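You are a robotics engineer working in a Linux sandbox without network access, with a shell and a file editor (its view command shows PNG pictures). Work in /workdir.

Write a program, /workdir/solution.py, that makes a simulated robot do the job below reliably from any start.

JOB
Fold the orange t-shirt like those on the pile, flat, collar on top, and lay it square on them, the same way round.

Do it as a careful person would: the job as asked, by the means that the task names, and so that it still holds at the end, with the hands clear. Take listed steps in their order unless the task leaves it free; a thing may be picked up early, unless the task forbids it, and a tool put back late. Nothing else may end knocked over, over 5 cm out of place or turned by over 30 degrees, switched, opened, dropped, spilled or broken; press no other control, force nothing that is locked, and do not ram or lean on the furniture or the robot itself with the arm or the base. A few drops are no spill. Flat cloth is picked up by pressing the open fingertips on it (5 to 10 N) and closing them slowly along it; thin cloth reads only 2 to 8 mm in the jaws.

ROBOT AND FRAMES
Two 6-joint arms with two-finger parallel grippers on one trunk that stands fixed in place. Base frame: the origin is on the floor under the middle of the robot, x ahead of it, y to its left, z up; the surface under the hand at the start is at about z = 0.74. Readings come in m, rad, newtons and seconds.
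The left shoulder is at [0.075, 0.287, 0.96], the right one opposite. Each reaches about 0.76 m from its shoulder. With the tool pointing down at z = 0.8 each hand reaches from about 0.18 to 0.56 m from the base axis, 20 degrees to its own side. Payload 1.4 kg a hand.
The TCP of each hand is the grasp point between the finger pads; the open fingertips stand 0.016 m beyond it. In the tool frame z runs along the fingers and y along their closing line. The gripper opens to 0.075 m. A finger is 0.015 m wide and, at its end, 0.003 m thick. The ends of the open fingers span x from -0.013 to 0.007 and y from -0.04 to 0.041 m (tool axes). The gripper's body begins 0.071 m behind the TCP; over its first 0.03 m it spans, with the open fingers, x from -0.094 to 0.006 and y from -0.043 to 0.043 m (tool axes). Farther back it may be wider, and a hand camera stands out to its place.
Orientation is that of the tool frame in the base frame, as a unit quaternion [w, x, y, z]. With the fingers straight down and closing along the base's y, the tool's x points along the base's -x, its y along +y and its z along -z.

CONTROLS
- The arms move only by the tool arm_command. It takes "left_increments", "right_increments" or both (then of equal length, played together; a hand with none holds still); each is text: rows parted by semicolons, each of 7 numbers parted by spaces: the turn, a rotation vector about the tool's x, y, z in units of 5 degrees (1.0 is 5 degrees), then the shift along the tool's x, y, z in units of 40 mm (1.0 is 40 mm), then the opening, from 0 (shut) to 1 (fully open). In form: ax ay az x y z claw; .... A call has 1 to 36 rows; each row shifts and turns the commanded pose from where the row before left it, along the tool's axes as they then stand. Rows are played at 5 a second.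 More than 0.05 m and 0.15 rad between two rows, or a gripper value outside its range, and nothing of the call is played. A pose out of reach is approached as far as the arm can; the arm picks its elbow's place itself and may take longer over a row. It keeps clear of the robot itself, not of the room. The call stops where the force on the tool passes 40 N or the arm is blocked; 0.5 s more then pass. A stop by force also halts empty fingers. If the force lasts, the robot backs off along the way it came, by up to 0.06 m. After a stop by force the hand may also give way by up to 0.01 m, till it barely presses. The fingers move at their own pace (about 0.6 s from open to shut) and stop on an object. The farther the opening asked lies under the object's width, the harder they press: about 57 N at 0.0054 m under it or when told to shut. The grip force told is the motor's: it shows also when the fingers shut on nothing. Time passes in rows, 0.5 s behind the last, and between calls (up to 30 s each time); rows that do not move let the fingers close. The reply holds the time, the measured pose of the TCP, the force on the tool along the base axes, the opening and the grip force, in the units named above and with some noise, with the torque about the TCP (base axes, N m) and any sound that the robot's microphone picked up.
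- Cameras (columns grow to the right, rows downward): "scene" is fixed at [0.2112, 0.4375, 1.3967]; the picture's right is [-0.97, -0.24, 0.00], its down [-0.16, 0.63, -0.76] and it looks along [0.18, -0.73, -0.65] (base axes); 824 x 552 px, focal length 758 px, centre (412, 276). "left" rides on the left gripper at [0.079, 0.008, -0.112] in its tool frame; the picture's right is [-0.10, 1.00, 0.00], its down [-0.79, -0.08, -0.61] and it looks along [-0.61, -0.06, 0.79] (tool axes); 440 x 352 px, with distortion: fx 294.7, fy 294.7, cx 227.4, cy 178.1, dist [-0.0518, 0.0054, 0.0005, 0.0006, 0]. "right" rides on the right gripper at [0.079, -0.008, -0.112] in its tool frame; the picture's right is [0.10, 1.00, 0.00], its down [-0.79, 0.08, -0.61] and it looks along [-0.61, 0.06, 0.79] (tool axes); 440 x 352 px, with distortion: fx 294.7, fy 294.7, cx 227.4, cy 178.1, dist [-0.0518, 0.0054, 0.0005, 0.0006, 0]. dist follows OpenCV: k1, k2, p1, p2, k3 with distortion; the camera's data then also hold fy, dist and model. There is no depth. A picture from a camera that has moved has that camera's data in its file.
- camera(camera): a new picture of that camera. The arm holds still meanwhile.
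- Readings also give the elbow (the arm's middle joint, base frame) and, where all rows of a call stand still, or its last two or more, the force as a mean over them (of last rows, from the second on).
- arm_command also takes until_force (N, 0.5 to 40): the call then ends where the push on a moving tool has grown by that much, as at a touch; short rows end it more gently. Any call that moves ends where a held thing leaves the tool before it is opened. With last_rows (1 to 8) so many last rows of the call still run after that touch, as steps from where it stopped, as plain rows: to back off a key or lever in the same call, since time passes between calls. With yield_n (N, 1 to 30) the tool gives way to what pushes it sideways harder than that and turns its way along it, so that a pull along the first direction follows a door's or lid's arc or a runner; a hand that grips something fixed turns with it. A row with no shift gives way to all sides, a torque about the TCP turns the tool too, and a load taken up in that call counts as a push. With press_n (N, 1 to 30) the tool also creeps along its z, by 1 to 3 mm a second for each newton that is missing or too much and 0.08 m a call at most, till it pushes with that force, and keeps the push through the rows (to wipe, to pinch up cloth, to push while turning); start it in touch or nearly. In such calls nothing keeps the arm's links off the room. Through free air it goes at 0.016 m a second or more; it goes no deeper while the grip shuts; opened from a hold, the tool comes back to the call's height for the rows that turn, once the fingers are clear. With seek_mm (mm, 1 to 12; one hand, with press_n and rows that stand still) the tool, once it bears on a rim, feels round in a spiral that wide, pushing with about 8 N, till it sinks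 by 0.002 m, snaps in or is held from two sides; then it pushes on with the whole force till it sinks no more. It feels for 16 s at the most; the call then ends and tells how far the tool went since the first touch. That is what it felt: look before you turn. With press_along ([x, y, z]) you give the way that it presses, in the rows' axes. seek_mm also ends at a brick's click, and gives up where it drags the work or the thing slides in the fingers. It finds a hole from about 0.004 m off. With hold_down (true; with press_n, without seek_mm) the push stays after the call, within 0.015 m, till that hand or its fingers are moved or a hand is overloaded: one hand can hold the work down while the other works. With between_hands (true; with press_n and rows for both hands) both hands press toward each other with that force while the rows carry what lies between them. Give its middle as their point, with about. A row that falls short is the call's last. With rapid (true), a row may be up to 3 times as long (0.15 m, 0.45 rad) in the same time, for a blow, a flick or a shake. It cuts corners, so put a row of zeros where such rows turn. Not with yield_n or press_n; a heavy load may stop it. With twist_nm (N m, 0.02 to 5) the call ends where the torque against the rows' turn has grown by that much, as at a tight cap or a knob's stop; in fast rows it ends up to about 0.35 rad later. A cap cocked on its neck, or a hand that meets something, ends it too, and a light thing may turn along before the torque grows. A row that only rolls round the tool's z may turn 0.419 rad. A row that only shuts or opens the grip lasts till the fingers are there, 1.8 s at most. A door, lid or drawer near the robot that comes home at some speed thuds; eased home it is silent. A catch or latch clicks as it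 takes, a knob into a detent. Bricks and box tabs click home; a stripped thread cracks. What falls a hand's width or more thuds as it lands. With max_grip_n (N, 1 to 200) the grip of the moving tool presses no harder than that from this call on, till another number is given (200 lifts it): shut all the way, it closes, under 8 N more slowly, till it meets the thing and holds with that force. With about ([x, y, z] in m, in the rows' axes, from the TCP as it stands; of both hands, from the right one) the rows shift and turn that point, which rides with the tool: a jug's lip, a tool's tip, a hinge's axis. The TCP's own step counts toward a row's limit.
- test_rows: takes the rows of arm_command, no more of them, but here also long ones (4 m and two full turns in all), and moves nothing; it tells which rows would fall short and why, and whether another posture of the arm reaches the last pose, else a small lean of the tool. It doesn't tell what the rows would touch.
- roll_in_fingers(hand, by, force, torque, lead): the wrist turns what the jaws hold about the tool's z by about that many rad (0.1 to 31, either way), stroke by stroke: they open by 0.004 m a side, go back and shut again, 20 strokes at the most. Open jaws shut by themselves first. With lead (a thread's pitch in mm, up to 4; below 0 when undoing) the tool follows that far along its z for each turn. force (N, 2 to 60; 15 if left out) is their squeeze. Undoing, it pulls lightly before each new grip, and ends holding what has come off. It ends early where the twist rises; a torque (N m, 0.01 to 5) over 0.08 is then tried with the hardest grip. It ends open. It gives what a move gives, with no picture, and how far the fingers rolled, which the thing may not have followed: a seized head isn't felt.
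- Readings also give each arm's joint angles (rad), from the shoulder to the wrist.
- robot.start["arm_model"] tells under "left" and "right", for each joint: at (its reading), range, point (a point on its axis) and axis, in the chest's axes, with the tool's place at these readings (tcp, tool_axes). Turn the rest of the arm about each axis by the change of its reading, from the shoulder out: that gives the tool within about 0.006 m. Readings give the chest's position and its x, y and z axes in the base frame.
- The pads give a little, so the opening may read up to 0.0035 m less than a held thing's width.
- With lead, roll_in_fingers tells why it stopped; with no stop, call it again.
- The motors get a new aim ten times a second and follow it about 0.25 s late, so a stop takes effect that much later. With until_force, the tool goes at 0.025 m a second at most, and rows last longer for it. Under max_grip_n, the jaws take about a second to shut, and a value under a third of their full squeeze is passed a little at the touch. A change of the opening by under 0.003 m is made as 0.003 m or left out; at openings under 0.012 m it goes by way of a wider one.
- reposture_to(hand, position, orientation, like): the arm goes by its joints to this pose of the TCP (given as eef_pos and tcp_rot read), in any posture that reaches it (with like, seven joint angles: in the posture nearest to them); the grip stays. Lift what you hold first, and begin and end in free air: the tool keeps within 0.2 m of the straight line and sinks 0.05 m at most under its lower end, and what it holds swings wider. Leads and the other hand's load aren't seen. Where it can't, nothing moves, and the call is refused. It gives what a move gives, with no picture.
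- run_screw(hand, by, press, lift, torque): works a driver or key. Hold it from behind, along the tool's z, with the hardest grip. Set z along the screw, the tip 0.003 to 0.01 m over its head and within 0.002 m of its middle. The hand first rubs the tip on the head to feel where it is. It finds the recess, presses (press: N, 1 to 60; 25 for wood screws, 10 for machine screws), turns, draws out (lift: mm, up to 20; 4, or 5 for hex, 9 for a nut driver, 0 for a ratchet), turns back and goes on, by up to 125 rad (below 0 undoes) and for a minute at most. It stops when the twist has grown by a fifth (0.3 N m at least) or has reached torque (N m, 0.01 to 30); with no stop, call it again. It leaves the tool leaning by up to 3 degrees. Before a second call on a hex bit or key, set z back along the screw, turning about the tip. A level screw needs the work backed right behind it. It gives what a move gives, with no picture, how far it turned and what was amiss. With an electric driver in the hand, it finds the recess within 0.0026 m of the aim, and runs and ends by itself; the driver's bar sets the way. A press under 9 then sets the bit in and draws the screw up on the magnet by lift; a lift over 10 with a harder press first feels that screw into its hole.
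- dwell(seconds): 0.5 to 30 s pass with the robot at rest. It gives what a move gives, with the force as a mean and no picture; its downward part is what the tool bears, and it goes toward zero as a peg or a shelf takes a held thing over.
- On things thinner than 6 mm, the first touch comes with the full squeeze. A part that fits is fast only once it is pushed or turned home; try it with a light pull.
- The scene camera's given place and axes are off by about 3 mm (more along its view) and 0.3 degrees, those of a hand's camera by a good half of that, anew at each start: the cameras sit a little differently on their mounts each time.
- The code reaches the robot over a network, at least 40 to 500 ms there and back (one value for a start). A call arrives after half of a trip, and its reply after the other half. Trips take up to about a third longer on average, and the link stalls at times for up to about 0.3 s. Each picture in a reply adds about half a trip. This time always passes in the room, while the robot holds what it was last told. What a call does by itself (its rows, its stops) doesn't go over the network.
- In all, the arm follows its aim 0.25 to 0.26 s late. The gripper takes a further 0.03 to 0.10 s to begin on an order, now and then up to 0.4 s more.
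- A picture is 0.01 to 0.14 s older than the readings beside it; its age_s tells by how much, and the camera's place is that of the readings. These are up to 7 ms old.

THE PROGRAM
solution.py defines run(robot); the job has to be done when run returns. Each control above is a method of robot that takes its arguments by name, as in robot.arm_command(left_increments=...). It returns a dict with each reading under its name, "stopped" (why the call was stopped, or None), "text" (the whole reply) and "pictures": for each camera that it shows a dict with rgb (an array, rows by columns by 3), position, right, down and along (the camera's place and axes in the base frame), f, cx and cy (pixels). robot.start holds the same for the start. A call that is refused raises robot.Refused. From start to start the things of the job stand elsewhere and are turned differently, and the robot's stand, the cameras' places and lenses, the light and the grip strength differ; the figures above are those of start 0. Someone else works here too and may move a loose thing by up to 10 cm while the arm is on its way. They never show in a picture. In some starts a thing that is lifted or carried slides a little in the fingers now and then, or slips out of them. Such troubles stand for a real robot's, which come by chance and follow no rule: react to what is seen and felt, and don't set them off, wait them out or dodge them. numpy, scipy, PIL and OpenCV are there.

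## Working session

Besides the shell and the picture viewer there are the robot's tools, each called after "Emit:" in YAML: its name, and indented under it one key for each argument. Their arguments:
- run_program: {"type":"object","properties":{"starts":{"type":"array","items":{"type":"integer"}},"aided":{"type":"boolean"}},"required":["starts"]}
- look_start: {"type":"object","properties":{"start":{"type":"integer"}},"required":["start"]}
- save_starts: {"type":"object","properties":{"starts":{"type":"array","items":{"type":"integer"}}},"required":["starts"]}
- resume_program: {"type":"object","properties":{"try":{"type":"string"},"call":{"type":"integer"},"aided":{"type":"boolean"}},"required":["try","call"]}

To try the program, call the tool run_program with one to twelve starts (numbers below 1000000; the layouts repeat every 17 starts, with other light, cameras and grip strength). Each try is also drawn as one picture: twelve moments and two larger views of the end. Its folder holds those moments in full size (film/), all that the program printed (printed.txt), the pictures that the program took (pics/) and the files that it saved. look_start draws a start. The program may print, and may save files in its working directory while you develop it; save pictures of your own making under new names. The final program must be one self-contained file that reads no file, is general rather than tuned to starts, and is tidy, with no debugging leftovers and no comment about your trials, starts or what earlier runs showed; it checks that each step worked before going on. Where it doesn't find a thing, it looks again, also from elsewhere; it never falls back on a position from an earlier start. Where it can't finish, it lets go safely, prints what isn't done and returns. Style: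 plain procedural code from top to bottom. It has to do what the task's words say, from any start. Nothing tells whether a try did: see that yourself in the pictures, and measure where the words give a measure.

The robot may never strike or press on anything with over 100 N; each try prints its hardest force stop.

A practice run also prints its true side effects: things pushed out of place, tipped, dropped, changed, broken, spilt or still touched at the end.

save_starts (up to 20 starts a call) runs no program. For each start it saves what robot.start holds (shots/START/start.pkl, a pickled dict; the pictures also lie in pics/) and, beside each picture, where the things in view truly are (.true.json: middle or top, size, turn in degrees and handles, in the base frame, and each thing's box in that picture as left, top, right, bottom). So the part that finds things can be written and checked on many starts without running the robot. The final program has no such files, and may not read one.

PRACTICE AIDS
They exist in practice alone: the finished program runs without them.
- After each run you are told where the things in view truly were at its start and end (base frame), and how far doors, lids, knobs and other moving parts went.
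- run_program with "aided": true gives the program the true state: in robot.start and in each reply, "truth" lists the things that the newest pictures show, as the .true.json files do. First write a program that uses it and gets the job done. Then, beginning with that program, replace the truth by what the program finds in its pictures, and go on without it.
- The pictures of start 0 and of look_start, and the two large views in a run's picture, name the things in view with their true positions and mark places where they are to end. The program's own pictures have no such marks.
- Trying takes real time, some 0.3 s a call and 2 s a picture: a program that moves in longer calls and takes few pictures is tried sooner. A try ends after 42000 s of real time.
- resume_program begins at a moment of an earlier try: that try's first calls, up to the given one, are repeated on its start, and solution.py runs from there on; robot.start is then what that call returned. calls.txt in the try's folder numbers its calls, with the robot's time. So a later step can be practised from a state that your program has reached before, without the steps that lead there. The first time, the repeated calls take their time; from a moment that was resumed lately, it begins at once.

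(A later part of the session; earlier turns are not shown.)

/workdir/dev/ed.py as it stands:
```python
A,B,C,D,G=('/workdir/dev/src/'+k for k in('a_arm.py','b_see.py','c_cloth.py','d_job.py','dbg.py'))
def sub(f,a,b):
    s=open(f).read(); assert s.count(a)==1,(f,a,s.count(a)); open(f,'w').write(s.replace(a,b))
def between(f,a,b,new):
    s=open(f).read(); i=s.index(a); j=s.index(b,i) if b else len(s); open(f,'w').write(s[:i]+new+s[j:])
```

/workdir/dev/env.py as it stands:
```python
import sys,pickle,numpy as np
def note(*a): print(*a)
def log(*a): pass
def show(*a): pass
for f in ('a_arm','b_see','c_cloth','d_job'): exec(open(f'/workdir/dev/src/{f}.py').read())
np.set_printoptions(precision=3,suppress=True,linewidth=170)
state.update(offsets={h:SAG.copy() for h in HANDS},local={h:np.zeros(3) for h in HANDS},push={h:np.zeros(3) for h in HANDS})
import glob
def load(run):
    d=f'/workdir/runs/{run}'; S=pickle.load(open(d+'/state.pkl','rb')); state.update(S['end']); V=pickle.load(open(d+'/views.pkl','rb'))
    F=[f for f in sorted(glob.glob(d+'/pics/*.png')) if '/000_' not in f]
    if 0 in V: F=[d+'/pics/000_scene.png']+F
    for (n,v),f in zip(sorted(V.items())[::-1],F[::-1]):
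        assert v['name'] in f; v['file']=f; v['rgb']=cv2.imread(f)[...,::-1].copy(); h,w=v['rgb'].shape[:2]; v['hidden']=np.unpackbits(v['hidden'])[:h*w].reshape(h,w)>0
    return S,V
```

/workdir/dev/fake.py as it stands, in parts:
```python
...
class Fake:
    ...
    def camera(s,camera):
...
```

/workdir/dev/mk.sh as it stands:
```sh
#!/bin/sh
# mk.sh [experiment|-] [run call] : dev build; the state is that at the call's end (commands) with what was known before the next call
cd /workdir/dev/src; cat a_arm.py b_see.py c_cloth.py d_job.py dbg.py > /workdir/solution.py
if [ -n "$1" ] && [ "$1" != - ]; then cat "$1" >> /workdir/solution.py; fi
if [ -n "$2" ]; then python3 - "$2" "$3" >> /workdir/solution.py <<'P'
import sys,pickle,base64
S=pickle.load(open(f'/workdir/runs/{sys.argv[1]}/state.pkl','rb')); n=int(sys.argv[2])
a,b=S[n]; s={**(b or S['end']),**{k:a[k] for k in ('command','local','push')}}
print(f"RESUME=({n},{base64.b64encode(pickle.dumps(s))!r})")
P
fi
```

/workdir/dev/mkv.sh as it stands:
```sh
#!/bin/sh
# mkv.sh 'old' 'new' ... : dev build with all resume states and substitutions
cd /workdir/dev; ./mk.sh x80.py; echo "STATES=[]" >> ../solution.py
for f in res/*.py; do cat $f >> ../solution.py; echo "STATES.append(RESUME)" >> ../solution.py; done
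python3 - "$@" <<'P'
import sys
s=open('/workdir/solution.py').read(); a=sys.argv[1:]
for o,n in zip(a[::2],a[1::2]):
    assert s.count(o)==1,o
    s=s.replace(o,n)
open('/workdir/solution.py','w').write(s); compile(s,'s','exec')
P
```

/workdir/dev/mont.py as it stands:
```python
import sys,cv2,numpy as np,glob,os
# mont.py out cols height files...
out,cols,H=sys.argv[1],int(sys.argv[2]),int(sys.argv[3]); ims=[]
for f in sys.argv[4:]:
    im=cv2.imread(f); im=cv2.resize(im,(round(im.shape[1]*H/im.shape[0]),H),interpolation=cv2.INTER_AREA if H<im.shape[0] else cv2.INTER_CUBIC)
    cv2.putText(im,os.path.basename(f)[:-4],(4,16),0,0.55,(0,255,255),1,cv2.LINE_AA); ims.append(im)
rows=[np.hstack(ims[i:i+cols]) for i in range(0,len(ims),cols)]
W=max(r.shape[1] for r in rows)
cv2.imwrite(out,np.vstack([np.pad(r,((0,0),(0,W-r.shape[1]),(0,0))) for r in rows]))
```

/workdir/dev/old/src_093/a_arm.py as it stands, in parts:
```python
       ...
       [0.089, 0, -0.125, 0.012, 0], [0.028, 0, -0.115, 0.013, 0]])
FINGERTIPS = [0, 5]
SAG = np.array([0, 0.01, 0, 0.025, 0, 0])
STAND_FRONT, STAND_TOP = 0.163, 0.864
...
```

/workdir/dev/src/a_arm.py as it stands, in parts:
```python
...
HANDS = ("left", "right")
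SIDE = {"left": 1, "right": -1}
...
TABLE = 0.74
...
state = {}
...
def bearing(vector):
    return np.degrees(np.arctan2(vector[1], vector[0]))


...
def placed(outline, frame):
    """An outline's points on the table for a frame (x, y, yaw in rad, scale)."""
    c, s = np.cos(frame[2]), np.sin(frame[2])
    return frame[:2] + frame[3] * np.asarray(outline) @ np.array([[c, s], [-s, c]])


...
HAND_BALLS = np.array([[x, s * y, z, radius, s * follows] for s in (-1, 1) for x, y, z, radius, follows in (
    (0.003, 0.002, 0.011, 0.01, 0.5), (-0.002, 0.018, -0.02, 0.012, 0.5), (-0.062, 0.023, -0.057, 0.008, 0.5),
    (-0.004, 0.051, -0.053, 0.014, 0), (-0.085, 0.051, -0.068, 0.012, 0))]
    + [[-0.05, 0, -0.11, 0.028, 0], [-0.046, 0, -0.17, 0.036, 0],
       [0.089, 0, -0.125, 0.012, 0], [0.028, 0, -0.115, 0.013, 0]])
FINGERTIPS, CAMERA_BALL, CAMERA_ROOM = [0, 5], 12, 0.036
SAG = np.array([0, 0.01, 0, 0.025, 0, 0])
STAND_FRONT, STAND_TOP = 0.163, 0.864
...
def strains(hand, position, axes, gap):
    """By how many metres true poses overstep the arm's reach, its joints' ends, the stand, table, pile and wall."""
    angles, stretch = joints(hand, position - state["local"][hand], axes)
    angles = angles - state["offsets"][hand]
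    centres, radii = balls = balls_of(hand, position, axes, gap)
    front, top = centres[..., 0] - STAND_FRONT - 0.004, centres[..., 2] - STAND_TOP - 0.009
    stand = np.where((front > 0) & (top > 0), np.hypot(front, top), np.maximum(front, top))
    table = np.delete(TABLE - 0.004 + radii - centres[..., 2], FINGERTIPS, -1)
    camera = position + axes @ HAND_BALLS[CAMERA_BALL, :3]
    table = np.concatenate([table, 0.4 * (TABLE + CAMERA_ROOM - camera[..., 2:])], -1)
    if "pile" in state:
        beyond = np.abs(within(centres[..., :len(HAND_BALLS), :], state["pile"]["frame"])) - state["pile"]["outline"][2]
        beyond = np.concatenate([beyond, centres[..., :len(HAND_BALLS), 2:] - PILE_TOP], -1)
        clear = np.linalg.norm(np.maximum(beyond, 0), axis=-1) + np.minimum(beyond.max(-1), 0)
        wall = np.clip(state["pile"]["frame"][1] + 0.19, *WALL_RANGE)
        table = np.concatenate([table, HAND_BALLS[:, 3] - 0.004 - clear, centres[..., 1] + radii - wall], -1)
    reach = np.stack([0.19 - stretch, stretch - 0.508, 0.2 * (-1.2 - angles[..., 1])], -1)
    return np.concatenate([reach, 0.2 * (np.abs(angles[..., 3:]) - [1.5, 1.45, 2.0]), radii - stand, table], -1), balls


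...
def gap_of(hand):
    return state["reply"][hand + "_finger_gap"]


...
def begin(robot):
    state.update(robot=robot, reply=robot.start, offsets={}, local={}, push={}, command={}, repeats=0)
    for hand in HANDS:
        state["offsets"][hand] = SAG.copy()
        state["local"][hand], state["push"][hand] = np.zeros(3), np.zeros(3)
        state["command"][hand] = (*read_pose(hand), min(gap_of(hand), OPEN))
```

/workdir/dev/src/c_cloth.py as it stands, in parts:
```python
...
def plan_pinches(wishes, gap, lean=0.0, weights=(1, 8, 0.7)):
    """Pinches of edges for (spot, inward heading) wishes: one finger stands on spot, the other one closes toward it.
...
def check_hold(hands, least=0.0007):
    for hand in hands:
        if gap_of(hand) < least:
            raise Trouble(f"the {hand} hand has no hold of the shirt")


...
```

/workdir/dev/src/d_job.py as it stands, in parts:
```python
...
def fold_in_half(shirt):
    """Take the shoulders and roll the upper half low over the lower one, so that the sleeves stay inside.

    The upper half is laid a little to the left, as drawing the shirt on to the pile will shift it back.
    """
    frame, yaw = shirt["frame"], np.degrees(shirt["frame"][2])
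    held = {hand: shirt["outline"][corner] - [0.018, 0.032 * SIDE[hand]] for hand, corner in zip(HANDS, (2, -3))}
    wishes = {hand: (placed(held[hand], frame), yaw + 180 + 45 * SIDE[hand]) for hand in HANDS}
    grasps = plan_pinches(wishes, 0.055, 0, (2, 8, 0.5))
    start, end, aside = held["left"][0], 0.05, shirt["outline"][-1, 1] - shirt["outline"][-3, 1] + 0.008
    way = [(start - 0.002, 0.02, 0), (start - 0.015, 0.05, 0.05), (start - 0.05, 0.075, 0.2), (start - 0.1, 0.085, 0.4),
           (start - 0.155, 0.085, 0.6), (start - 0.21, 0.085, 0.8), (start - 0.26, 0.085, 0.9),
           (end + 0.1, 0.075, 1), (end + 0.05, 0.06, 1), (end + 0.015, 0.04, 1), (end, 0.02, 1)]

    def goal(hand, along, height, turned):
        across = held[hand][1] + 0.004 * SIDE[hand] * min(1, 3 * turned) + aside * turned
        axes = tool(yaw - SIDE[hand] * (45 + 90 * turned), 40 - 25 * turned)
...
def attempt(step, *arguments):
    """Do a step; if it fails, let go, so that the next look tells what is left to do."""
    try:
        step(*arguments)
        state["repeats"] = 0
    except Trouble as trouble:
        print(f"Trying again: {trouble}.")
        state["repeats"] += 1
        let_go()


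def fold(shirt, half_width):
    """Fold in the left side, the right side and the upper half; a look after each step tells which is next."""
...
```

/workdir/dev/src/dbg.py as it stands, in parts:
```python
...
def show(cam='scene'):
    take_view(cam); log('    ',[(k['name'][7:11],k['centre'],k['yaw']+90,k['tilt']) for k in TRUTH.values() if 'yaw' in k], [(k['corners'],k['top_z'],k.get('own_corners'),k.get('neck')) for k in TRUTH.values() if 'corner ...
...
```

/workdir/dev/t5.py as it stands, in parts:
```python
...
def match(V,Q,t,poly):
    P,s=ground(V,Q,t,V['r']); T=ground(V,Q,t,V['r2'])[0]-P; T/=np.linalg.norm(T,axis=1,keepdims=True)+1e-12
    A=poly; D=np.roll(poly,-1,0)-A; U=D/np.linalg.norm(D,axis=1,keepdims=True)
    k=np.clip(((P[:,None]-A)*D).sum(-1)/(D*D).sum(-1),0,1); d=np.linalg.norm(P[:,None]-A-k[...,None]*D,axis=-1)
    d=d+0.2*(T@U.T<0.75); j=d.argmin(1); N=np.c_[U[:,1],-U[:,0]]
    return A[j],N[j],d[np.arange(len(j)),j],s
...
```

```bash
cd /workdir/dev && cat > t81.py <<'E'
from env import *
import re
R=[]
for d in sorted(glob.glob('/workdir/runs/*')):
    if int(d.split('/')[-1][:3])<70: continue
    try: L=open(d+'/log.txt').read().split('\n')
    except Exception: continue
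    k=[i for i,l in enumerate(L) if l.startswith('## fit half')]; k2=[i for i,l in enumerate(L) if l.startswith('## fit strip')]
    if not k or not k2 or not any('survey' in l for l in L): continue
    num=lambda l:[float(x) for x in re.findall(r'-?\d+\.?\d*',l)]
    h=num(L[k[0]]); s=num(L[k2[0]]); t=[num(l) for l in L[:k[0]] if 'touch left' in l][-1]; se=[num(l) for l in L[:k[0]] if 'settle left' in l][-1]
    t2=[num(l) for l in L[:k2[0]] if 'touch right' in l][-1]; t3=[num(l) for l in L[k2[0]:] if 'touch left' in l]
    n=int(d.split('start')[1]); R.append([int(d.split('/')[-1][:3]),n,n%17,t[0],t3[0][0] if t3 else 0,se[0],se[1],h[4]*1e3,h[5]*1e3,t2[0],s[4]*1e3,s[5]*1e3,s[7]*1e3,s[8]*1e3])
R=np.array(R); R=R[np.argsort(R[:,8])]
print('  run     n   lay touch  t3  sx    sy   mid   top touchR Lmid Ltop Rmid Rtop',len(R))
for r in list(R[:14])+list(R[-4:]): print(*[f'{k:5.0f}' for k in r])
print(R.mean(0).round(1),R.std(0).round(1)); print(np.corrcoef(R.T)[8].round(2)); print(np.corrcoef(R.T)[13].round(2))
E
python3 t81.py
```

```text
  run     n   lay touch  t3  sx    sy   mid   top touchR Lmid Ltop Rmid Rtop 112
  125   212     8    -6    -1    22    -5   -31   -38    -2   -24   -20   -19   -24
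   86   108     6    -2     2     4    12   -10   -30    -3    -7   -28   -15   -19
  112   185    15    -2     5    12    -6   -18   -26    -7   -13   -21    -9   -14
   70    46    12    -3    -1     2   -11   -20   -25    -3   -10   -23   -15   -15
   72    47    13    -1     2     7   -15    -8   -22    -4    -7   -19    -7   -12
   90   149    13    -3     1     8   -14   -12   -20    -4   -11   -18   -12   -16
   76    66    15    -4    -1    14    -8    -7   -19    -3    -2   -12    -5    -3
  112   183    13    -3    -0    14   -10    -9   -18    -3    -6   -13   -10   -12
  125   200    13     0     3     7   -12    -9   -17    -5   -12   -15   -16   -12
  125   206     2    -3    -0    12    -5    -8   -16    -3    -7   -10   -11   -11
  112   194     7    -4    -1    23    -6    -8   -15    -5    -2   -13   -13   -10
   90   142     6    -3     1    15    -8   -10   -14    -4    -8   -15   -18   -11
   72    49    15    -2     1    17   -12    -8   -14    -2    -3   -11    -4    -4
  112   195     8    -2     3    21    -8   -13   -14    -5   -10   -12   -16   -13
   71    34     0    -4    -2    14   -10     2     6     1     2    -2    -5    -4
   73    60     9    -3     1     6    -3    -1     6     1    -3    -2    -2    -8
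   70    22     5    -3    -1    23    -2     5     7    -4     1    -3    -3    -4
   87   107     5    -4    -0    41     4     4    12    -2     2    -3    -7    -3
[ 86.5 102.7   8.3  -2.9   0.8  12.2  -6.6  -4.2  -6.4  -2.9  -3.2  -7.7  -7.3  -7.9] [18.4 60.9  4.6  1.4  1.6  7.1  4.1  5.1  7.7  2.   3.9  4.9  4.2  3.6]
[-0.25 -0.26 -0.13  0.02 -0.04 -0.03  0.16  0.82  1.    0.3   0.68  0.82  0.5   0.62]
[-0.33 -0.35  0.13  0.08 -0.04  0.03 -0.04  0.68  0.62 -0.09  0.78  0.64  0.57  1.  ]
```

```bash
cd /workdir/dev && cat > /tmp/e.py <<'E'
from ed import *
sub(A,"""    camera = position + axes @ HAND_BALLS[CAMERA_BALL, :3]
    table = np.concatenate([table, 0.4 * (TABLE + CAMERA_ROOM - camera[..., 2:])], -1)
""","")
sub(A,"FINGERTIPS, CAMERA_BALL, CAMERA_ROOM = [0, 5], 12, 0.036\n","FINGERTIPS = [0, 5]\n")
sub(A,"command={}, repeats=0)","command={}, repeats=0, misses=[])")
sub(C,"""        if gap_of(hand) < least:
""","""        if gap_of(hand) < least:
            state["misses"].append(hand)
""")
sub(D,"""        state["repeats"] = 0
""","""        state.update(repeats=0, misses=[])
""")
sub(D,"""    held = {hand: shirt["outline"][corner] - [0.018, 0.032 * SIDE[hand]] for hand, corner in zip(HANDS, (2, -3))}
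""","""    depths = {hand: (0.032, 0.046, 0.056, 0.028)[state["misses"].count(hand) % 4] for hand in HANDS}
    held = {hand: shirt["outline"][corner] - [0.018, depths[hand] * SIDE[hand]] for hand, corner in zip(HANDS, (2, -3))}
""")
sub(D,"""plan_pinches(wishes, 0.055, 0, (2, 8, 0.5))""","""plan_pinches(wishes, 0.055, 3 * bool(state["misses"]), (2, 8, 0.5))""")
sub(D,"""    The upper half is laid a little to the left, as drawing the shirt on to the pile will shift it back.
""","""    A hand that has missed its shoulder reaches farther in. The upper half is laid a little to the left, as drawing the
    shirt on to the pile will shift it back.
""")
E
PYTHONPATH=. python3 /tmp/e.py; cat > t79.py <<'E'
from env import *
import re
def tilts(shirt,dl,dr,lean,w=(2,8,0.5)):
    frame, yaw = shirt["frame"], np.degrees(shirt["frame"][2])
    held = {hand: shirt["outline"][corner] - [0.018, d * SIDE[hand]] for hand, corner,d in zip(HANDS, (2, -3),(dl,dr))}
    wishes = {hand: (placed(held[hand], frame), yaw + 180 + 45 * SIDE[hand]) for hand in HANDS}
    try: G=plan_pinches(wishes,0.055,lean,w)
    except Trouble as t: return 'fail'
    return [(round(np.degrees(np.arcsin(G[h]['axes'][2,0]))),round((bearing(G[h]['across'])-wishes[h][1]+180)%360-180)) for h in HANDS]
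for a in sys.argv[1:]:
  for d in sorted(glob.glob('/workdir/runs/'+a)):
    try: S=pickle.load(open(d+'/state.pkl','rb')); n=int(re.match(r'\[(\d+)',[l for l in open(d+'/log.txt') if 'fold_in_half' in l][0])[1])
    except Exception: continue
    state.update(S[n][0]); state['repeats']=0
    print(d.split('/')[-1],end=' ')
    for k in ((.032,.032,0),(.046,.032,1),(.046,.032,3),(.056,.032,5),(.046,.027,1),(.056,.024,3)): print('|',tilts(state['shirt'],*k),end=' ')
    print()
E
python3 t79.py 125_start212 086_start108 125_start200 112_start185 125_start206
```

```text
125_start212 | [(-50, -1), (-28, -2)] | [(-53, -1), (-28, -2)] | [(-52, -1), (-29, -2)] | [(-53, -1), (-30, -2)] | [(-51, -1), (-28, -2)] | [(-52, -1), (-28, -2)] 
086_start108 | [(-52, -1), (-41, -1)] | [(-55, -3), (-41, -1)] | [(-54, -1), (-42, -1)] | [(-55, -2), (-43, -1)] | [(-55, -1), (-41, -1)] | [(-55, -1), (-42, -1)] 
125_start200 | [(-49, 1), (-44, -1)] | [(-51, 1), (-45, -1)] | [(-51, 1), (-46, -1)] | [(-53, 2), (-46, -1)] | [(-50, 1), (-44, -1)] | [(-52, 1), (-45, -1)] 
112_start185 | [(-48, 1), (-44, -1)] | [(-50, -1), (-45, 0)] | [(-50, 1), (-45, -1)] | [(-51, 1), (-46, -1)] | [(-49, 0), (-44, 0)] | [(-51, 1), (-45, -1)] 
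125_start206 | [(-43, -1), (-29, -1)] | [(-47, -1), (-29, -1)] | [(-45, -1), (-30, -1)] | [(-47, -1), (-31, -1)] | [(-46, -1), (-29, -1)] | [(-46, -1), (-30, -1)] 
```

```bash
cd /workdir/dev && sed -i 's/3 \* bool(state\["misses"\])/2 * bool(state["misses"])/' src/d_job.py && cat > src/x83.py <<'E'
def job():
    s=fold(state['shirt'],state['half_width']); print(s['form'],s['frame'],s['outline'][2]*2); show()
    print(*[l for l in TXT if 'pinch' in l and ('tilt' in l or 'n=9' in l)],sep='\n')
E
./mk.sh x83.py 125_start212 60
```

```text
(no output)
```

Emit:
resume_program:
  try: "125_start212"
  call: 60
  aided: true

```text
start 212: the program ran to its end; ended at 212 s after 57 calls; force stops 0; side effects: none; picture: runs/133_start212/film.png
truly, at the start (base frame, m): orange t-shirt middle [0.452, -0.016, 0.742], its own corners (two of the hem, then the upper outer ends) [[0.175, -0.171, 0.742], [0.212, 0.192, 0.742], [0.606, 0.244, 0.742], [0.55, -0.302, 0.742]], the middle of its top edge [0.675, -0.039, 0.742], 100% lying open; folded blue t-shirt middle [0.303, 0.45, 0.771], turned -76.0 degrees; folded grey t-shirt middle [0.306, 0.457, 0.75], turned -77.0 degrees
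truly, at the end (base frame, m): orange t-shirt middle [0.317, -0.011, 0.756], its own corners (two of the hem, then the upper outer ends) [[0.188, -0.008, 0.762], [0.193, -0.015, 0.748], [0.315, -0.067, 0.766], [0.363, 0.031, 0.758]], the middle of its top edge [0.239, 0.042, 0.769], 23% lying open; folded blue t-shirt middle [0.303, 0.45, 0.771], turned -76.0 degrees; folded grey t-shirt middle [0.306, 0.457, 0.75], turned -77.0 degrees
Trying again: the left hand has no hold of the shirt.
Trying again: the left hand has no hold of the shirt.
folded [ 0.313 -0.003  3.012  0.996] [0.236 0.177]
   pinch left [0.632 0.017] change -361 lean -0.0 tilt -50.0
   pinch right [ 0.617 -0.088] change -2 lean 0.0 tilt -28.0
[67] pinch<fold_in_half<attempt t=120.3 w=94 n=9 l tip=[0.635 0.008 0.749] err=[14. -4. 13.] F=[ 4. -0.  2.] gap=0.0 gf=41
[67] pinch<fold_in_half<attempt t=120.3 w=94 n=9 r tip=[ 0.618 -0.098  0.735] err=[19.  4.  9.] F=[ 6. -0.  6.] gap=0.0044 gf=11
   pinch left [0.641 0.002] change -361 lean 0.0 tilt -52.0
   pinch right [ 0.627 -0.096] change -2 lean 0.0 tilt -30.0
[86] pinch<fold_in_half<attempt t=151.2 w=261 n=9 l tip=[ 0.638 -0.009  0.75 ] err=[17. -4. 16.] F=[4. 0. 4.] gap=0.0 gf=40
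[86] pinch<fold_in_half<attempt t=151.2 w=261 n=9 r tip=[ 0.605 -0.104  0.734] err=[17.  1. 10.] F=[ 3. -1.  8.] gap=0.0024 gf=52
   pinch left [0.646 0.   ] change -360 lean -4.0 tilt -51.0
   pinch right [ 0.634 -0.097] change -1 lean 4.0 tilt -33.0
[105] pinch<fold_in_half<attempt t=182.6 w=406 n=9 l tip=[ 0.646 -0.015  0.75 ] err=[11. -2.  9.] F=[6. 0. 3.] gap=0.0036 gf=52
[105] pinch<fold_in_half<attempt t=182.6 w=406 n=9 r tip=[ 0.622 -0.098  0.734] err=[17.  2. 11.] F=[ 4. -0.  8.] gap=0.0016 gf=52
```

```bash
cd /workdir/dev && sed -i 's/(0.032, 0.046, 0.056, 0.028)/(0.032, 0.05, 0.058, 0.028)/' src/d_job.py; python3 mont.py /tmp/m.png 3 420 $(ls ../runs/133_start212/pics/*.png | tail -3); rm -f res/*; for n in 211 204 196; do c=$(grep -B40 -m1 draw_on_pile ../runs/125_start$n/log.txt | grep " camera " | tail -1 | sed 's/^\[\([0-9]*\)\].*/\1/'); ./mk.sh - 125_start$n $c; tail -1 ../solution.py > res/$n.py; echo $n $c; done; ./mkv.sh; cat ../runs/125_start{211,204,196}/printed.txt
```

```text
211 95
204 95
196 103
before blue [0, 0] 0 grey [0, 2] -1; after blue [2, 16] 0 grey [1, 7] -1; start blue [0, 0] 0 sep 19 ; [107] off slide 0.06 hang -0.022
s30 blue [-18, 62] 10 sep 43 ; top 0.821; top 0.821; top 0.815; [123] off pile [0.001 0.022 9.279] [0.224 0.196]
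end blue [-18, 62] 10 [[-101, -89, 29], [116, -68, 17], [87, 120, 62], [-116, 95, 56]] sep 49 top 0.814
Not done: the folded t-shirt does not lie square on the pile (it is off by up to 4.2 cm and 9 degrees).
before blue [0, 0] 0 grey [0, -3] -1; after blue [1, 5] 0 grey [0, -2] -1; start blue [0, 0] 0 sep 12 ; [106] off slide 0.03 hang -0.005
s30 blue [-7, 24] 4 sep 17 ; top 0.825; top 0.817; top 0.815; [122] off pile [-0.001  0.012 -0.733] [0.227 0.202]
end blue [-7, 24] 4 [[-114, -72, 52], [109, -86, 40], [117, 86, 48], [-107, 95, 50]] sep 17 top 0.815
The t-shirt lies folded on the pile.
before blue [0, 0] 0 grey [3, 2] -2; after blue [-1, 5] 1 grey [2, 3] -1; start blue [0, 0] 0 sep 21 ; [115] off slide 0.027 hang -0.016
s30 blue [-6, 20] 3 sep 22 ; top 0.82; top 0.819; top 0.819; [131] off pile [-0.008 -0.     4.833] [0.224 0.207]
end blue [-6, 20] 3 [[-113, -102, 40], [94, -104, 40], [87, 99, 69], [-120, 87, 59]] sep 17 top 0.814
Not done: the folded t-shirt does not lie square on the pile (it is off by up to 2.9 cm and 5 degrees).
```

View /tmp/m.png

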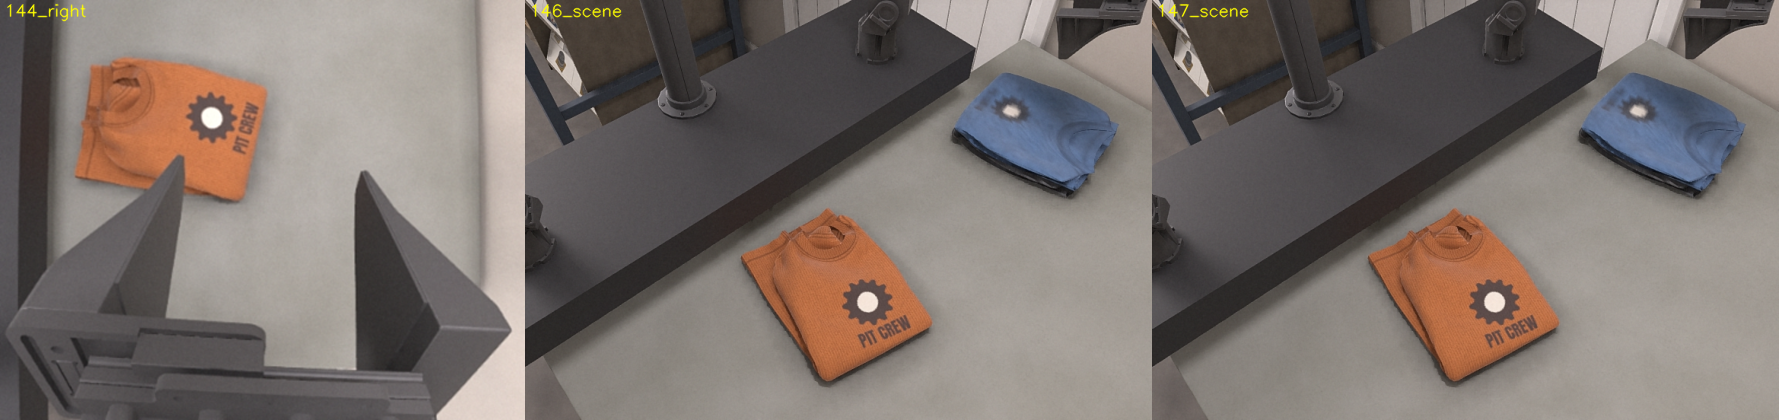

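Emit:
resume_program:
  try: "125_start211"
  call: 95
  aided: true

```text
start 211: the program ran to its end; ended at 230 s after 16 calls; force stops 0; side effects: none; picture: runs/134_start211/film.png
truly, at the start (base frame, m): orange t-shirt middle [0.456, -0.009, 0.742], its own corners (two of the hem, then the upper outer ends) [[0.211, -0.21, 0.742], [0.183, 0.154, 0.742], [0.562, 0.275, 0.743], [0.603, -0.273, 0.743]], the middle of its top edge [0.679, 0.008, 0.742], 100% lying open; folded blue t-shirt middle [0.435, 0.427, 0.771], turned -89.0 degrees; folded grey t-shirt middle [0.435, 0.429, 0.75], turned -90.0 degrees
truly, at the end (base frame, m): orange t-shirt middle [0.427, 0.441, 0.795], its own corners (two of the hem, then the upper outer ends) [[0.536, 0.479, 0.789], [0.549, 0.438, 0.793], [0.454, 0.5, 0.798], [0.426, 0.411, 0.792]], the middle of its top edge [0.534, 0.449, 0.798], 25% lying open; folded blue t-shirt middle [0.436, 0.444, 0.771], turned -89.0 degrees; folded grey t-shirt middle [0.436, 0.434, 0.75], turned -90.0 degrees
after blue [0, 0] 0 grey [-1, -9] -1; start blue [0, 0] 0 sep 19 ; [107] off slide -0.002 hang 0.003
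s30 blue [-1, 1] 0 sep 46 ; end blue [-1, 1] 0 [[-109, -110, 49], [118, -89, 40], [86, 96, 43], [-117, 82, 59]] sep 43 top 0.826
seen [-0.006 -0.     6.018] [0.219 0.2  ] before [0.237 0.2  ]
```

Emit:
resume_program:
  try: "125_start204"
  call: 95
  aided: true

```text
start 204: the program ran to its end; ended at 228 s after 15 calls; force stops 0; side effects: none; picture: runs/135_start204/film.png
truly, at the start (base frame, m): orange t-shirt middle [0.457, -0.049, 0.742], its own corners (two of the hem, then the upper outer ends) [[0.19, -0.221, 0.742], [0.205, 0.144, 0.742], [0.594, 0.221, 0.743], [0.573, -0.328, 0.743]], the middle of its top edge [0.681, -0.057, 0.742], 100% lying open; folded blue t-shirt middle [0.383, 0.349, 0.771], turned -95.0 degrees; folded grey t-shirt middle [0.383, 0.346, 0.75], turned -96.0 degrees
truly, at the end (base frame, m): orange t-shirt middle [0.376, 0.361, 0.796], its own corners (two of the hem, then the upper outer ends) [[0.493, 0.36, 0.792], [0.492, 0.337, 0.793], [0.412, 0.399, 0.798], [0.354, 0.347, 0.79]], the middle of its top edge [0.481, 0.353, 0.79], 24% lying open; folded blue t-shirt middle [0.378, 0.376, 0.771], turned -93.0 degrees; folded grey t-shirt middle [0.383, 0.347, 0.75], turned -96.0 degrees
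after blue [0, 0] 0 grey [0, -7] -1; start blue [0, 0] 0 sep 12 ; [106] off slide 0.025 hang -0.001
s30 blue [-8, 21] 2 sep 23 ; end blue [-8, 21] 2 [[-116, -74, 60], [103, -95, 34], [114, 80, 51], [-100, 96, 56]] sep 23 top 0.826
seen [-0.001  0.006  0.297] [0.225 0.194] before [0.232 0.193]
```

Emit:
resume_program:
  try: "125_start196"
  call: 103
  aided: true

```text
start 196: the program ran to its end; ended at 289 s after 16 calls; force stops 0; side effects: none; picture: runs/136_start196/film.png
truly, at the start (base frame, m): orange t-shirt middle [0.447, -0.016, 0.742], its own corners (two of the hem, then the upper outer ends) [[0.176, -0.181, 0.742], [0.2, 0.183, 0.742], [0.591, 0.25, 0.743], [0.556, -0.298, 0.743]], the middle of its top edge [0.67, -0.03, 0.742], 100% lying open; folded blue t-shirt middle [0.502, 0.432, 0.771], turned -68.0 degrees; folded grey t-shirt middle [0.504, 0.435, 0.75], turned -70.0 degrees
truly, at the end (base frame, m): orange t-shirt middle [0.493, 0.431, 0.793], its own corners (two of the hem, then the upper outer ends) [[0.582, 0.487, 0.787], [0.595, 0.472, 0.788], [0.523, 0.49, 0.801], [0.491, 0.409, 0.79]], the middle of its top edge [0.586, 0.479, 0.796], 25% lying open; folded blue t-shirt middle [0.476, 0.462, 0.771], turned -61.0 degrees; folded grey t-shirt middle [0.497, 0.447, 0.75], turned -64.0 degrees
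after blue [0, 0] 0 grey [4, -2] -2; start blue [0, 0] 0 sep 21 ; [115] off slide 0.027 hang -0.007
s30 blue [-9, 20] 1 sep 26 ; end blue [-11, 33] 6 [[-112, -100, 46], [111, -84, 23], [88, 96, 78], [-107, 92, 57]] sep 20 top 0.823
seen [-0.006  0.001  1.622] [0.221 0.203] before [0.232 0.201]
```

```bash
cd /workdir/dev && cut -c1-200 ../runs/136_start196/log.txt | grep -v "^fit"; grep -A28 -m1 draw_on_pile ../runs/125_start196/log.txt | cut -c1-170 | grep "draw_on_pile<"| tail -8;  python3 mont.py /tmp/m.png 4 380 $(ls ../runs/136_start196/pics/*left.png | tail -4) $(ls ../runs/135_start204/pics/*left.png | tail -4) $(ls ../runs/134_start211/pics/*left.png | tail -4)
```

```text
   pinch left [0.604 0.232] change 0 lean -4.0 tilt -12.0
[104] travel<draw_on_pile t=254.9 w=1144 n=20 l tip=[0.593 0.269 0.857] err=[-3.  1.  1.] F=[-5. -0. -0.] gap=0.0748 gf=0
[105] draw_on_pile t=256.4 w=1145 n=3 l tip=[0.594 0.268 0.798] err=[-3.  1.  2.] F=[ 0. -0.  0.] gap=0.0748 gf=0
[106] draw_on_pile camera {'camera': 'left'} w=1146
TELL start blue [0, 0] 0 [[-108, -382, 11], [130, -343, 12], [106, -180, 2], [-120, -191, 22]] sep 21 top 0.775
## place 0.8779527559055118
## place 0.8846153846153846
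[107] pinch<draw_on_pile t=258.3 w=1153 n=3 l tip=[0.594 0.268 0.743] err=[-6.  2.  5.] F=[-1. -0.  5.] gap=0.0745 gf=0
   touch left -1.3 0.004
[108] pinch<draw_on_pile t=259.4 w=1165 n=1 l tip=[0.594 0.267 0.741] err=[-7.  0.  8.] F=[-2.  1. 12.] gap=0.0745 gf=0
   touch left -3.3 0.009
[109] pinch<draw_on_pile t=262.0 w=1200 n=9 l tip=[0.616 0.234 0.744] err=[-2.  2. 21.] F=[-4.  5. 28.] gap=0.0081 gf=22
[110] draw_on_pile t=264.2 w=1234 n=7 l tip=[0.621 0.225 0.818] err=[ 3.  1. -3.] F=[ 5. -1. -1.] gap=0.0073 gf=17
## gap 0.0073
[111] left_lying<draw_on_pile camera {'camera': 'left'} w=1243
## lying 0.0
[112] draw_on_pile t=268.8 w=1331 n=16 l tip=[0.554 0.348 0.867] err=[ 2. -3. -5.] F=[ 1.  0. -2.] gap=0.007 gf=17
[113] draw_on_pile t=273.2 w=1419 n=17 l tip=[0.52  0.42  0.907] err=[ 1. -3. -1.] F=[ 1.  0. -0.] gap=0.007 gf=18
[114] draw_on_pile t=277.2 w=1500 n=16 l tip=[0.503 0.477 0.862] err=[-2. -0.  1.] F=[-1. -2. -1.] gap=0.007 gf=16
[115] overhangs<draw_on_pile camera {'camera': 'left'} w=1507
## off slide 0.027 hang -0.007
TELL s30 blue [-9, 20] 1 [[-120, -113, 33], [85, -123, 30], [82, 53, 73], [-95, 68, 89]] sep 26 top 0.892
[116] draw_on_pile t=282.1 w=1591 n=16 l tip=[0.494 0.518 0.793] err=[-1. -3.  4.] F=[-2. -1.  6.] gap=0.0073 gf=17
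[117] draw_on_pile t=283.9 w=1617 n=5 l tip=[0.488 0.545 0.865] err=[ 4.  1. -4.] F=[ 1.  0. -0.] gap=0.0524 gf=0
[118] travel<look_at<find_folded t=288.4 w=1621 n=18 l tip=[0.463 0.359 1.092] err=[-3.  1. -4.] F=[ 3. -1.  2.] gap=0.0751 gf=0
[119] look_at<find_folded<find_folded_shirt camera {'camera': 'left'} w=1621
## fit folded [0.494 0.434] 25.3 [-0.013 -0.005  0.003] 0.87
## fit folded [0.494 0.434] 113.9 [-0.028  0.008 -0.001] 0.83
## fit folded [0.494 0.434] 205.0 [-0.013 -0.004 -0.001] 0.88
## fit folded [0.493 0.434] 293.9 [-0.028  0.009  0.   ] 0.83
## folded [0.494 0.434 0.442 1.   ] 0.87 [0.831 0.    0.    0.   ]
TELL end blue [-11, 33] 6 [[-112, -100, 46], [111, -84, 23], [88, 96, 78], [-107, 92, 57]] sep 20 top 0.823
[110] draw_on_pile<attempt<lay_on_pile t=264.2 w=2032 n=7 l tip=[0.62  0.225 0.818] err=[ 2.  1. -3.] F=[-0.  0. -2.] gap=0.007 gf=21
[111] left_lying<draw_on_pile<attempt camera {'camera': 'left'} w=2039
[112] draw_on_pile<attempt<lay_on_pile t=268.7 w=2137 n=16 l tip=[0.553 0.349 0.868] err=[ 3. -3. -4.] F=[-2. -0. -1.] gap=0.007 gf=20
[113] draw_on_pile<attempt<lay_on_pile t=272.3 w=2217 n=14 l tip=[0.519 0.42  0.904] err=[-0. -3. -5.] F=[6. 1. 1.] gap=0.007 gf=19
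[114] draw_on_pile<attempt<lay_on_pile t=276.4 w=2304 n=16 l tip=[0.503 0.478 0.862] err=[-1.  1.  1.] F=[-4. -2. -1.] gap=0.007 gf=20
[115] overhangs<draw_on_pile<attempt camera {'camera': 'left'} w=2313
[116] draw_on_pile<attempt<lay_on_pile t=280.9 w=2498 n=16 l tip=[0.492 0.518 0.792] err=[-2. -3.  3.] F=[-4. -3.  4.] gap=0.007 gf=20
[117] draw_on_pile<attempt<lay_on_pile t=282.8 w=2581 n=5 l tip=[0.487 0.544 0.865] err=[ 3.  0. -5.] F=[ 1. -1. -0.] gap=0.0521 gf=0
```

View /tmp/m.png

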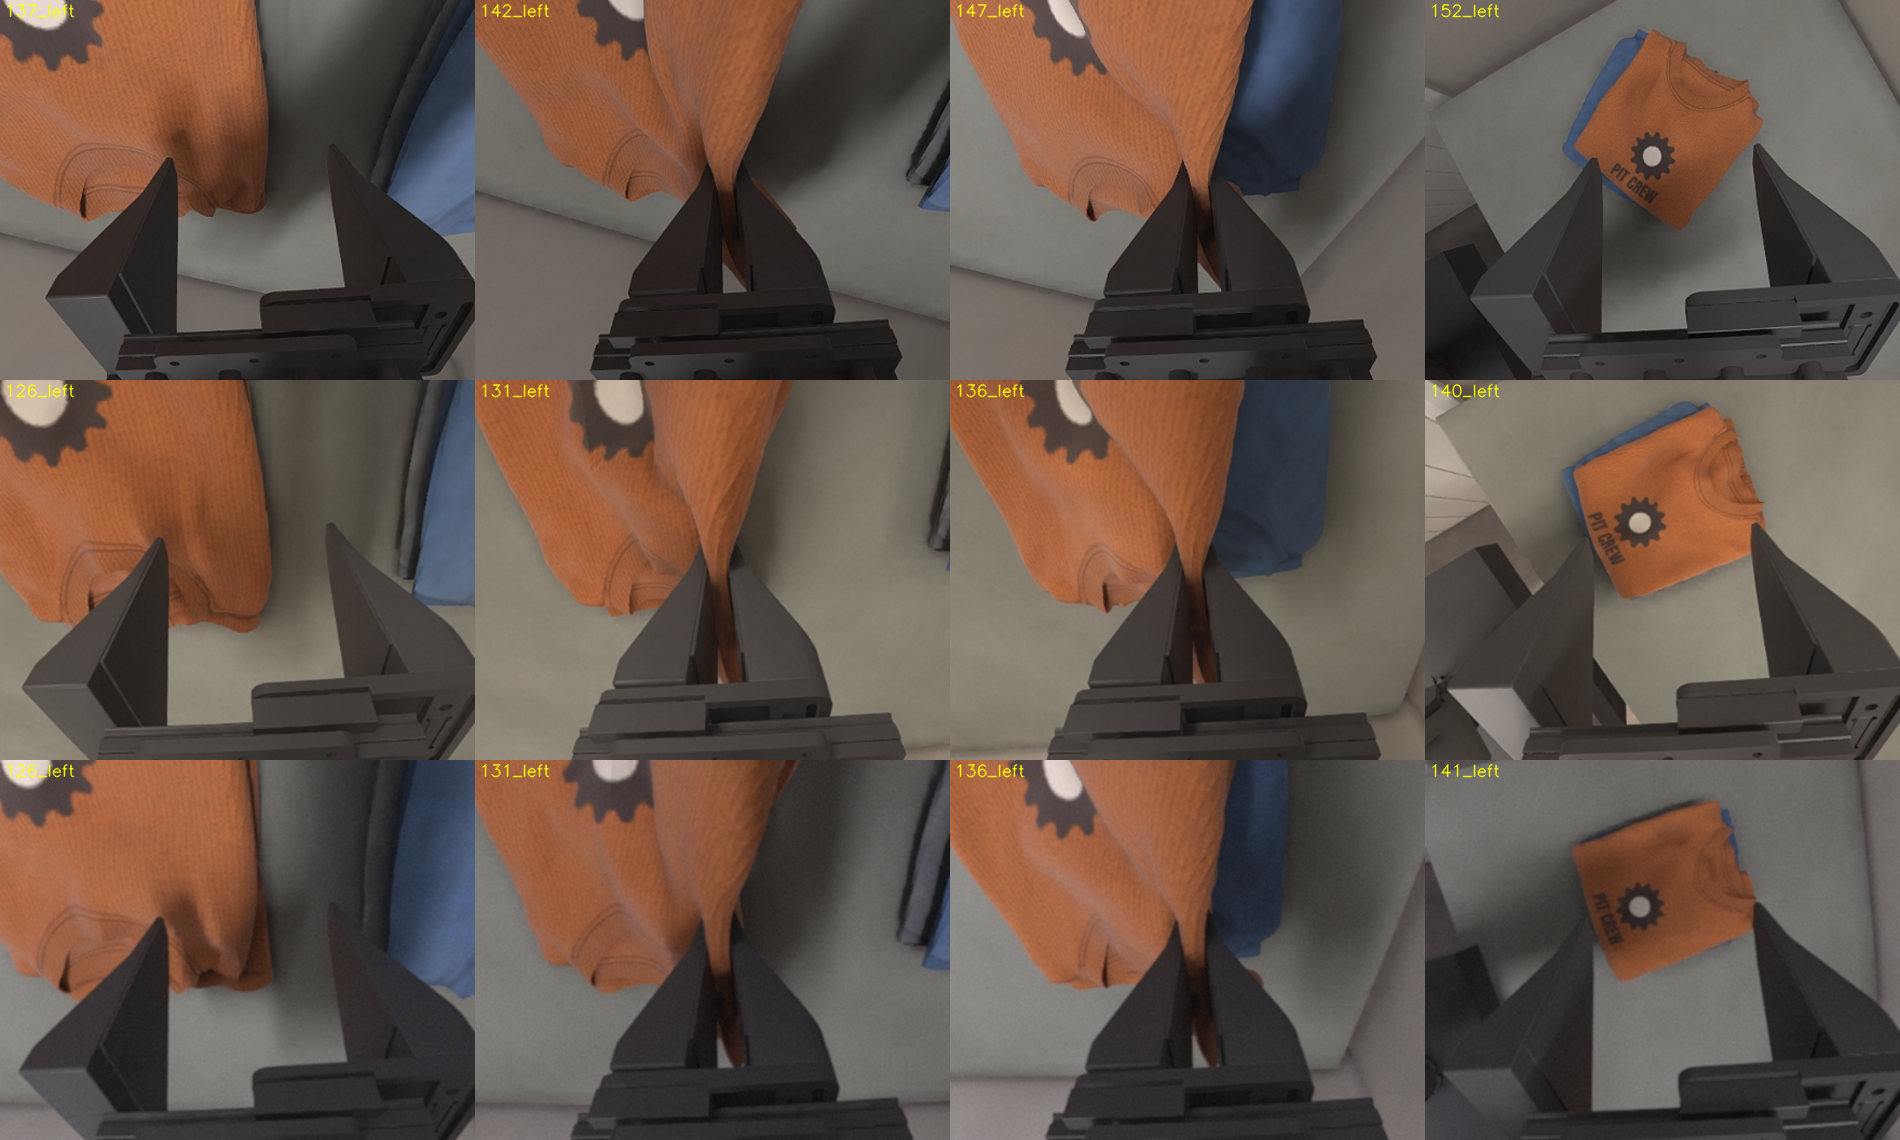

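```bash
cd /workdir/dev && cat > t82.py <<'E'
from env import *
import re
for d in sorted(glob.glob('/workdir/runs/*')):
    if int(d.split('/')[-1][:3])<100: continue
    try: L=open(d+'/log.txt').read().split('\n')
    except Exception: continue
    k=[i for i,l in enumerate(L) if l.startswith('TELL s30')]; e=[l for l in L if l.startswith('TELL end')]
    if not k or not e: continue
    num=lambda l:[float(x) for x in re.findall(r'-?\d+\.?\d*',l)]
    a=num(L[k[0]][9:])[:3]; b=num(e[0])[:3]; l=L[k[0]+1]
    try: pz=num([x for x in L[:k[0]] if 'pinch<draw' in x][-2].split('tip=')[1])[2]; t=num(l.split('tip=')[1])
    except Exception: continue
    print(d.split('/')[-1],int(d.split('start')[1])%17,'s30',a,'more',np.subtract(b,a),'h',round((t[2]-pz)*1e3),'errz',t[5],'Fz',t[8])
E
python3 t82.py
```

```text
100_start168 15 s30 [-11.0, 34.0, 4.0] more [0. 0. 0.] h 54 errz 5.0 Fz 3.0
101_start155 2 s30 [-9.0, 22.0, 2.0] more [0. 0. 0.] h 51 errz 3.0 Fz 3.0
102_start168 15 s30 [-4.0, 13.0, 2.0] more [0. 0. 0.] h 52 errz 3.0 Fz 4.0
103_start172 2 s30 [-4.0, 15.0, 2.0] more [0. 0. 0.] h 51 errz 2.0 Fz 3.0
104_start166 13 s30 [-3.0, 12.0, 1.0] more [0. 0. 0.] h 53 errz 4.0 Fz 3.0
105_start155 2 s30 [-4.0, 16.0, 2.0] more [0. 0. 0.] h 52 errz 3.0 Fz 3.0
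106_start172 2 s30 [0.0, 4.0, 1.0] more [0. 0. 0.] h 50 errz 1.0 Fz 4.0
107_start155 2 s30 [0.0, 0.0, 0.0] more [0. 0. 0.] h 52 errz 3.0 Fz 3.0
108_start166 13 s30 [0.0, 0.0, 0.0] more [0. 0. 0.] h 53 errz 4.0 Fz 3.0
109_start168 15 s30 [-11.0, 22.0, 0.0] more [0. 0. 0.] h 53 errz 3.0 Fz 3.0
110_start168 15 s30 [-6.0, 16.0, 1.0] more [0. 0. 0.] h 52 errz 3.0 Fz 3.0
111_start166 13 s30 [0.0, 1.0, 0.0] more [0. 0. 0.] h 54 errz 5.0 Fz 2.0
112_start179 9 s30 [-9.0, 13.0, -1.0] more [0. 0. 0.] h 52 errz 3.0 Fz 2.0
112_start181 11 s30 [-1.0, 1.0, 0.0] more [0. 0. 0.] h 53 errz 4.0 Fz 3.0
112_start182 12 s30 [-5.0, 15.0, 0.0] more [0. 0. 0.] h 53 errz 4.0 Fz 2.0
112_start183 13 s30 [0.0, 0.0, 0.0] more [0. 0. 0.] h 52 errz 3.0 Fz 1.0
112_start185 15 s30 [0.0, 0.0, 0.0] more [0. 0. 0.] h 54 errz 5.0 Fz 3.0
112_start186 16 s30 [0.0, 0.0, 0.0] more [0. 0. 0.] h 54 errz 3.0 Fz 4.0
112_start189 2 s30 [0.0, 0.0, 0.0] more [0. 0. 0.] h 52 errz 3.0 Fz 3.0
112_start191 4 s30 [0.0, 0.0, 0.0] more [0. 0. 0.] h 53 errz 3.0 Fz 4.0
112_start192 5 s30 [0.0, 1.0, 0.0] more [0. 0. 0.] h 52 errz 3.0 Fz 4.0
112_start193 6 s30 [0.0, 0.0, 0.0] more [0. 0. 0.] h 53 errz 3.0 Fz 1.0
112_start194 7 s30 [0.0, 1.0, 0.0] more [0. 0. 0.] h 52 errz 3.0 Fz 3.0
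112_start195 8 s30 [-2.0, 8.0, 1.0] more [0. 0. 0.] h 53 errz 4.0 Fz 5.0
113_start182 12 s30 [0.0, 1.0, 0.0] more [0. 0. 0.] h 54 errz 4.0 Fz 2.0
114_start179 9 s30 [-1.0, 3.0, 1.0] more [0. 0. 0.] h 52 errz 3.0 Fz 3.0
115_start181 11 s30 [0.0, 1.0, 0.0] more [0. 0. 0.] h 52 errz 3.0 Fz 4.0
125_start196 9 s30 [-6.0, 20.0, 3.0] more [0. 0. 0.] h 50 errz 3.0 Fz 4.0
125_start197 10 s30 [0.0, 0.0, 0.0] more [0. 1. 0.] h 52 errz 4.0 Fz 1.0
125_start198 11 s30 [0.0, 2.0, 0.0] more [0. 0. 0.] h 53 errz 4.0 Fz 6.0
125_start199 12 s30 [-2.0, 6.0, 0.0] more [0. 1. 0.] h 52 errz 4.0 Fz 4.0
125_start200 13 s30 [-5.0, 11.0, 1.0] more [0. 0. 0.] h 53 errz 4.0 Fz 7.0
125_start201 14 s30 [-1.0, 0.0, 0.0] more [0. 0. 0.] h 54 errz 6.0 Fz 3.0
125_start202 15 s30 [-4.0, 9.0, 1.0] more [0. 0. 0.] h 53 errz 3.0 Fz 4.0
125_start204 0 s30 [-7.0, 24.0, 4.0] more [0. 0. 0.] h 53 errz 4.0 Fz 1.0
125_start206 2 s30 [0.0, 0.0, 0.0] more [0. 0. 0.] h 52 errz 3.0 Fz 4.0
125_start209 5 s30 [0.0, 0.0, 0.0] more [0. 0. 0.] h 53 errz 4.0 Fz 1.0
125_start211 7 s30 [-18.0, 62.0, 10.0] more [0. 0. 0.] h 54 errz 4.0 Fz 3.0
134_start211 7 s30 [-1.0, 1.0, 0.0] more [0. 0. 0.] h 53 errz 4.0 Fz 4.0
135_start204 0 s30 [-8.0, 21.0, 2.0] more [0. 0. 0.] h 53 errz 3.0 Fz 2.0
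136_start196 9 s30 [-9.0, 20.0, 1.0] more [-2. 13.  5.] h 52 errz 4.0 Fz 6.0
```

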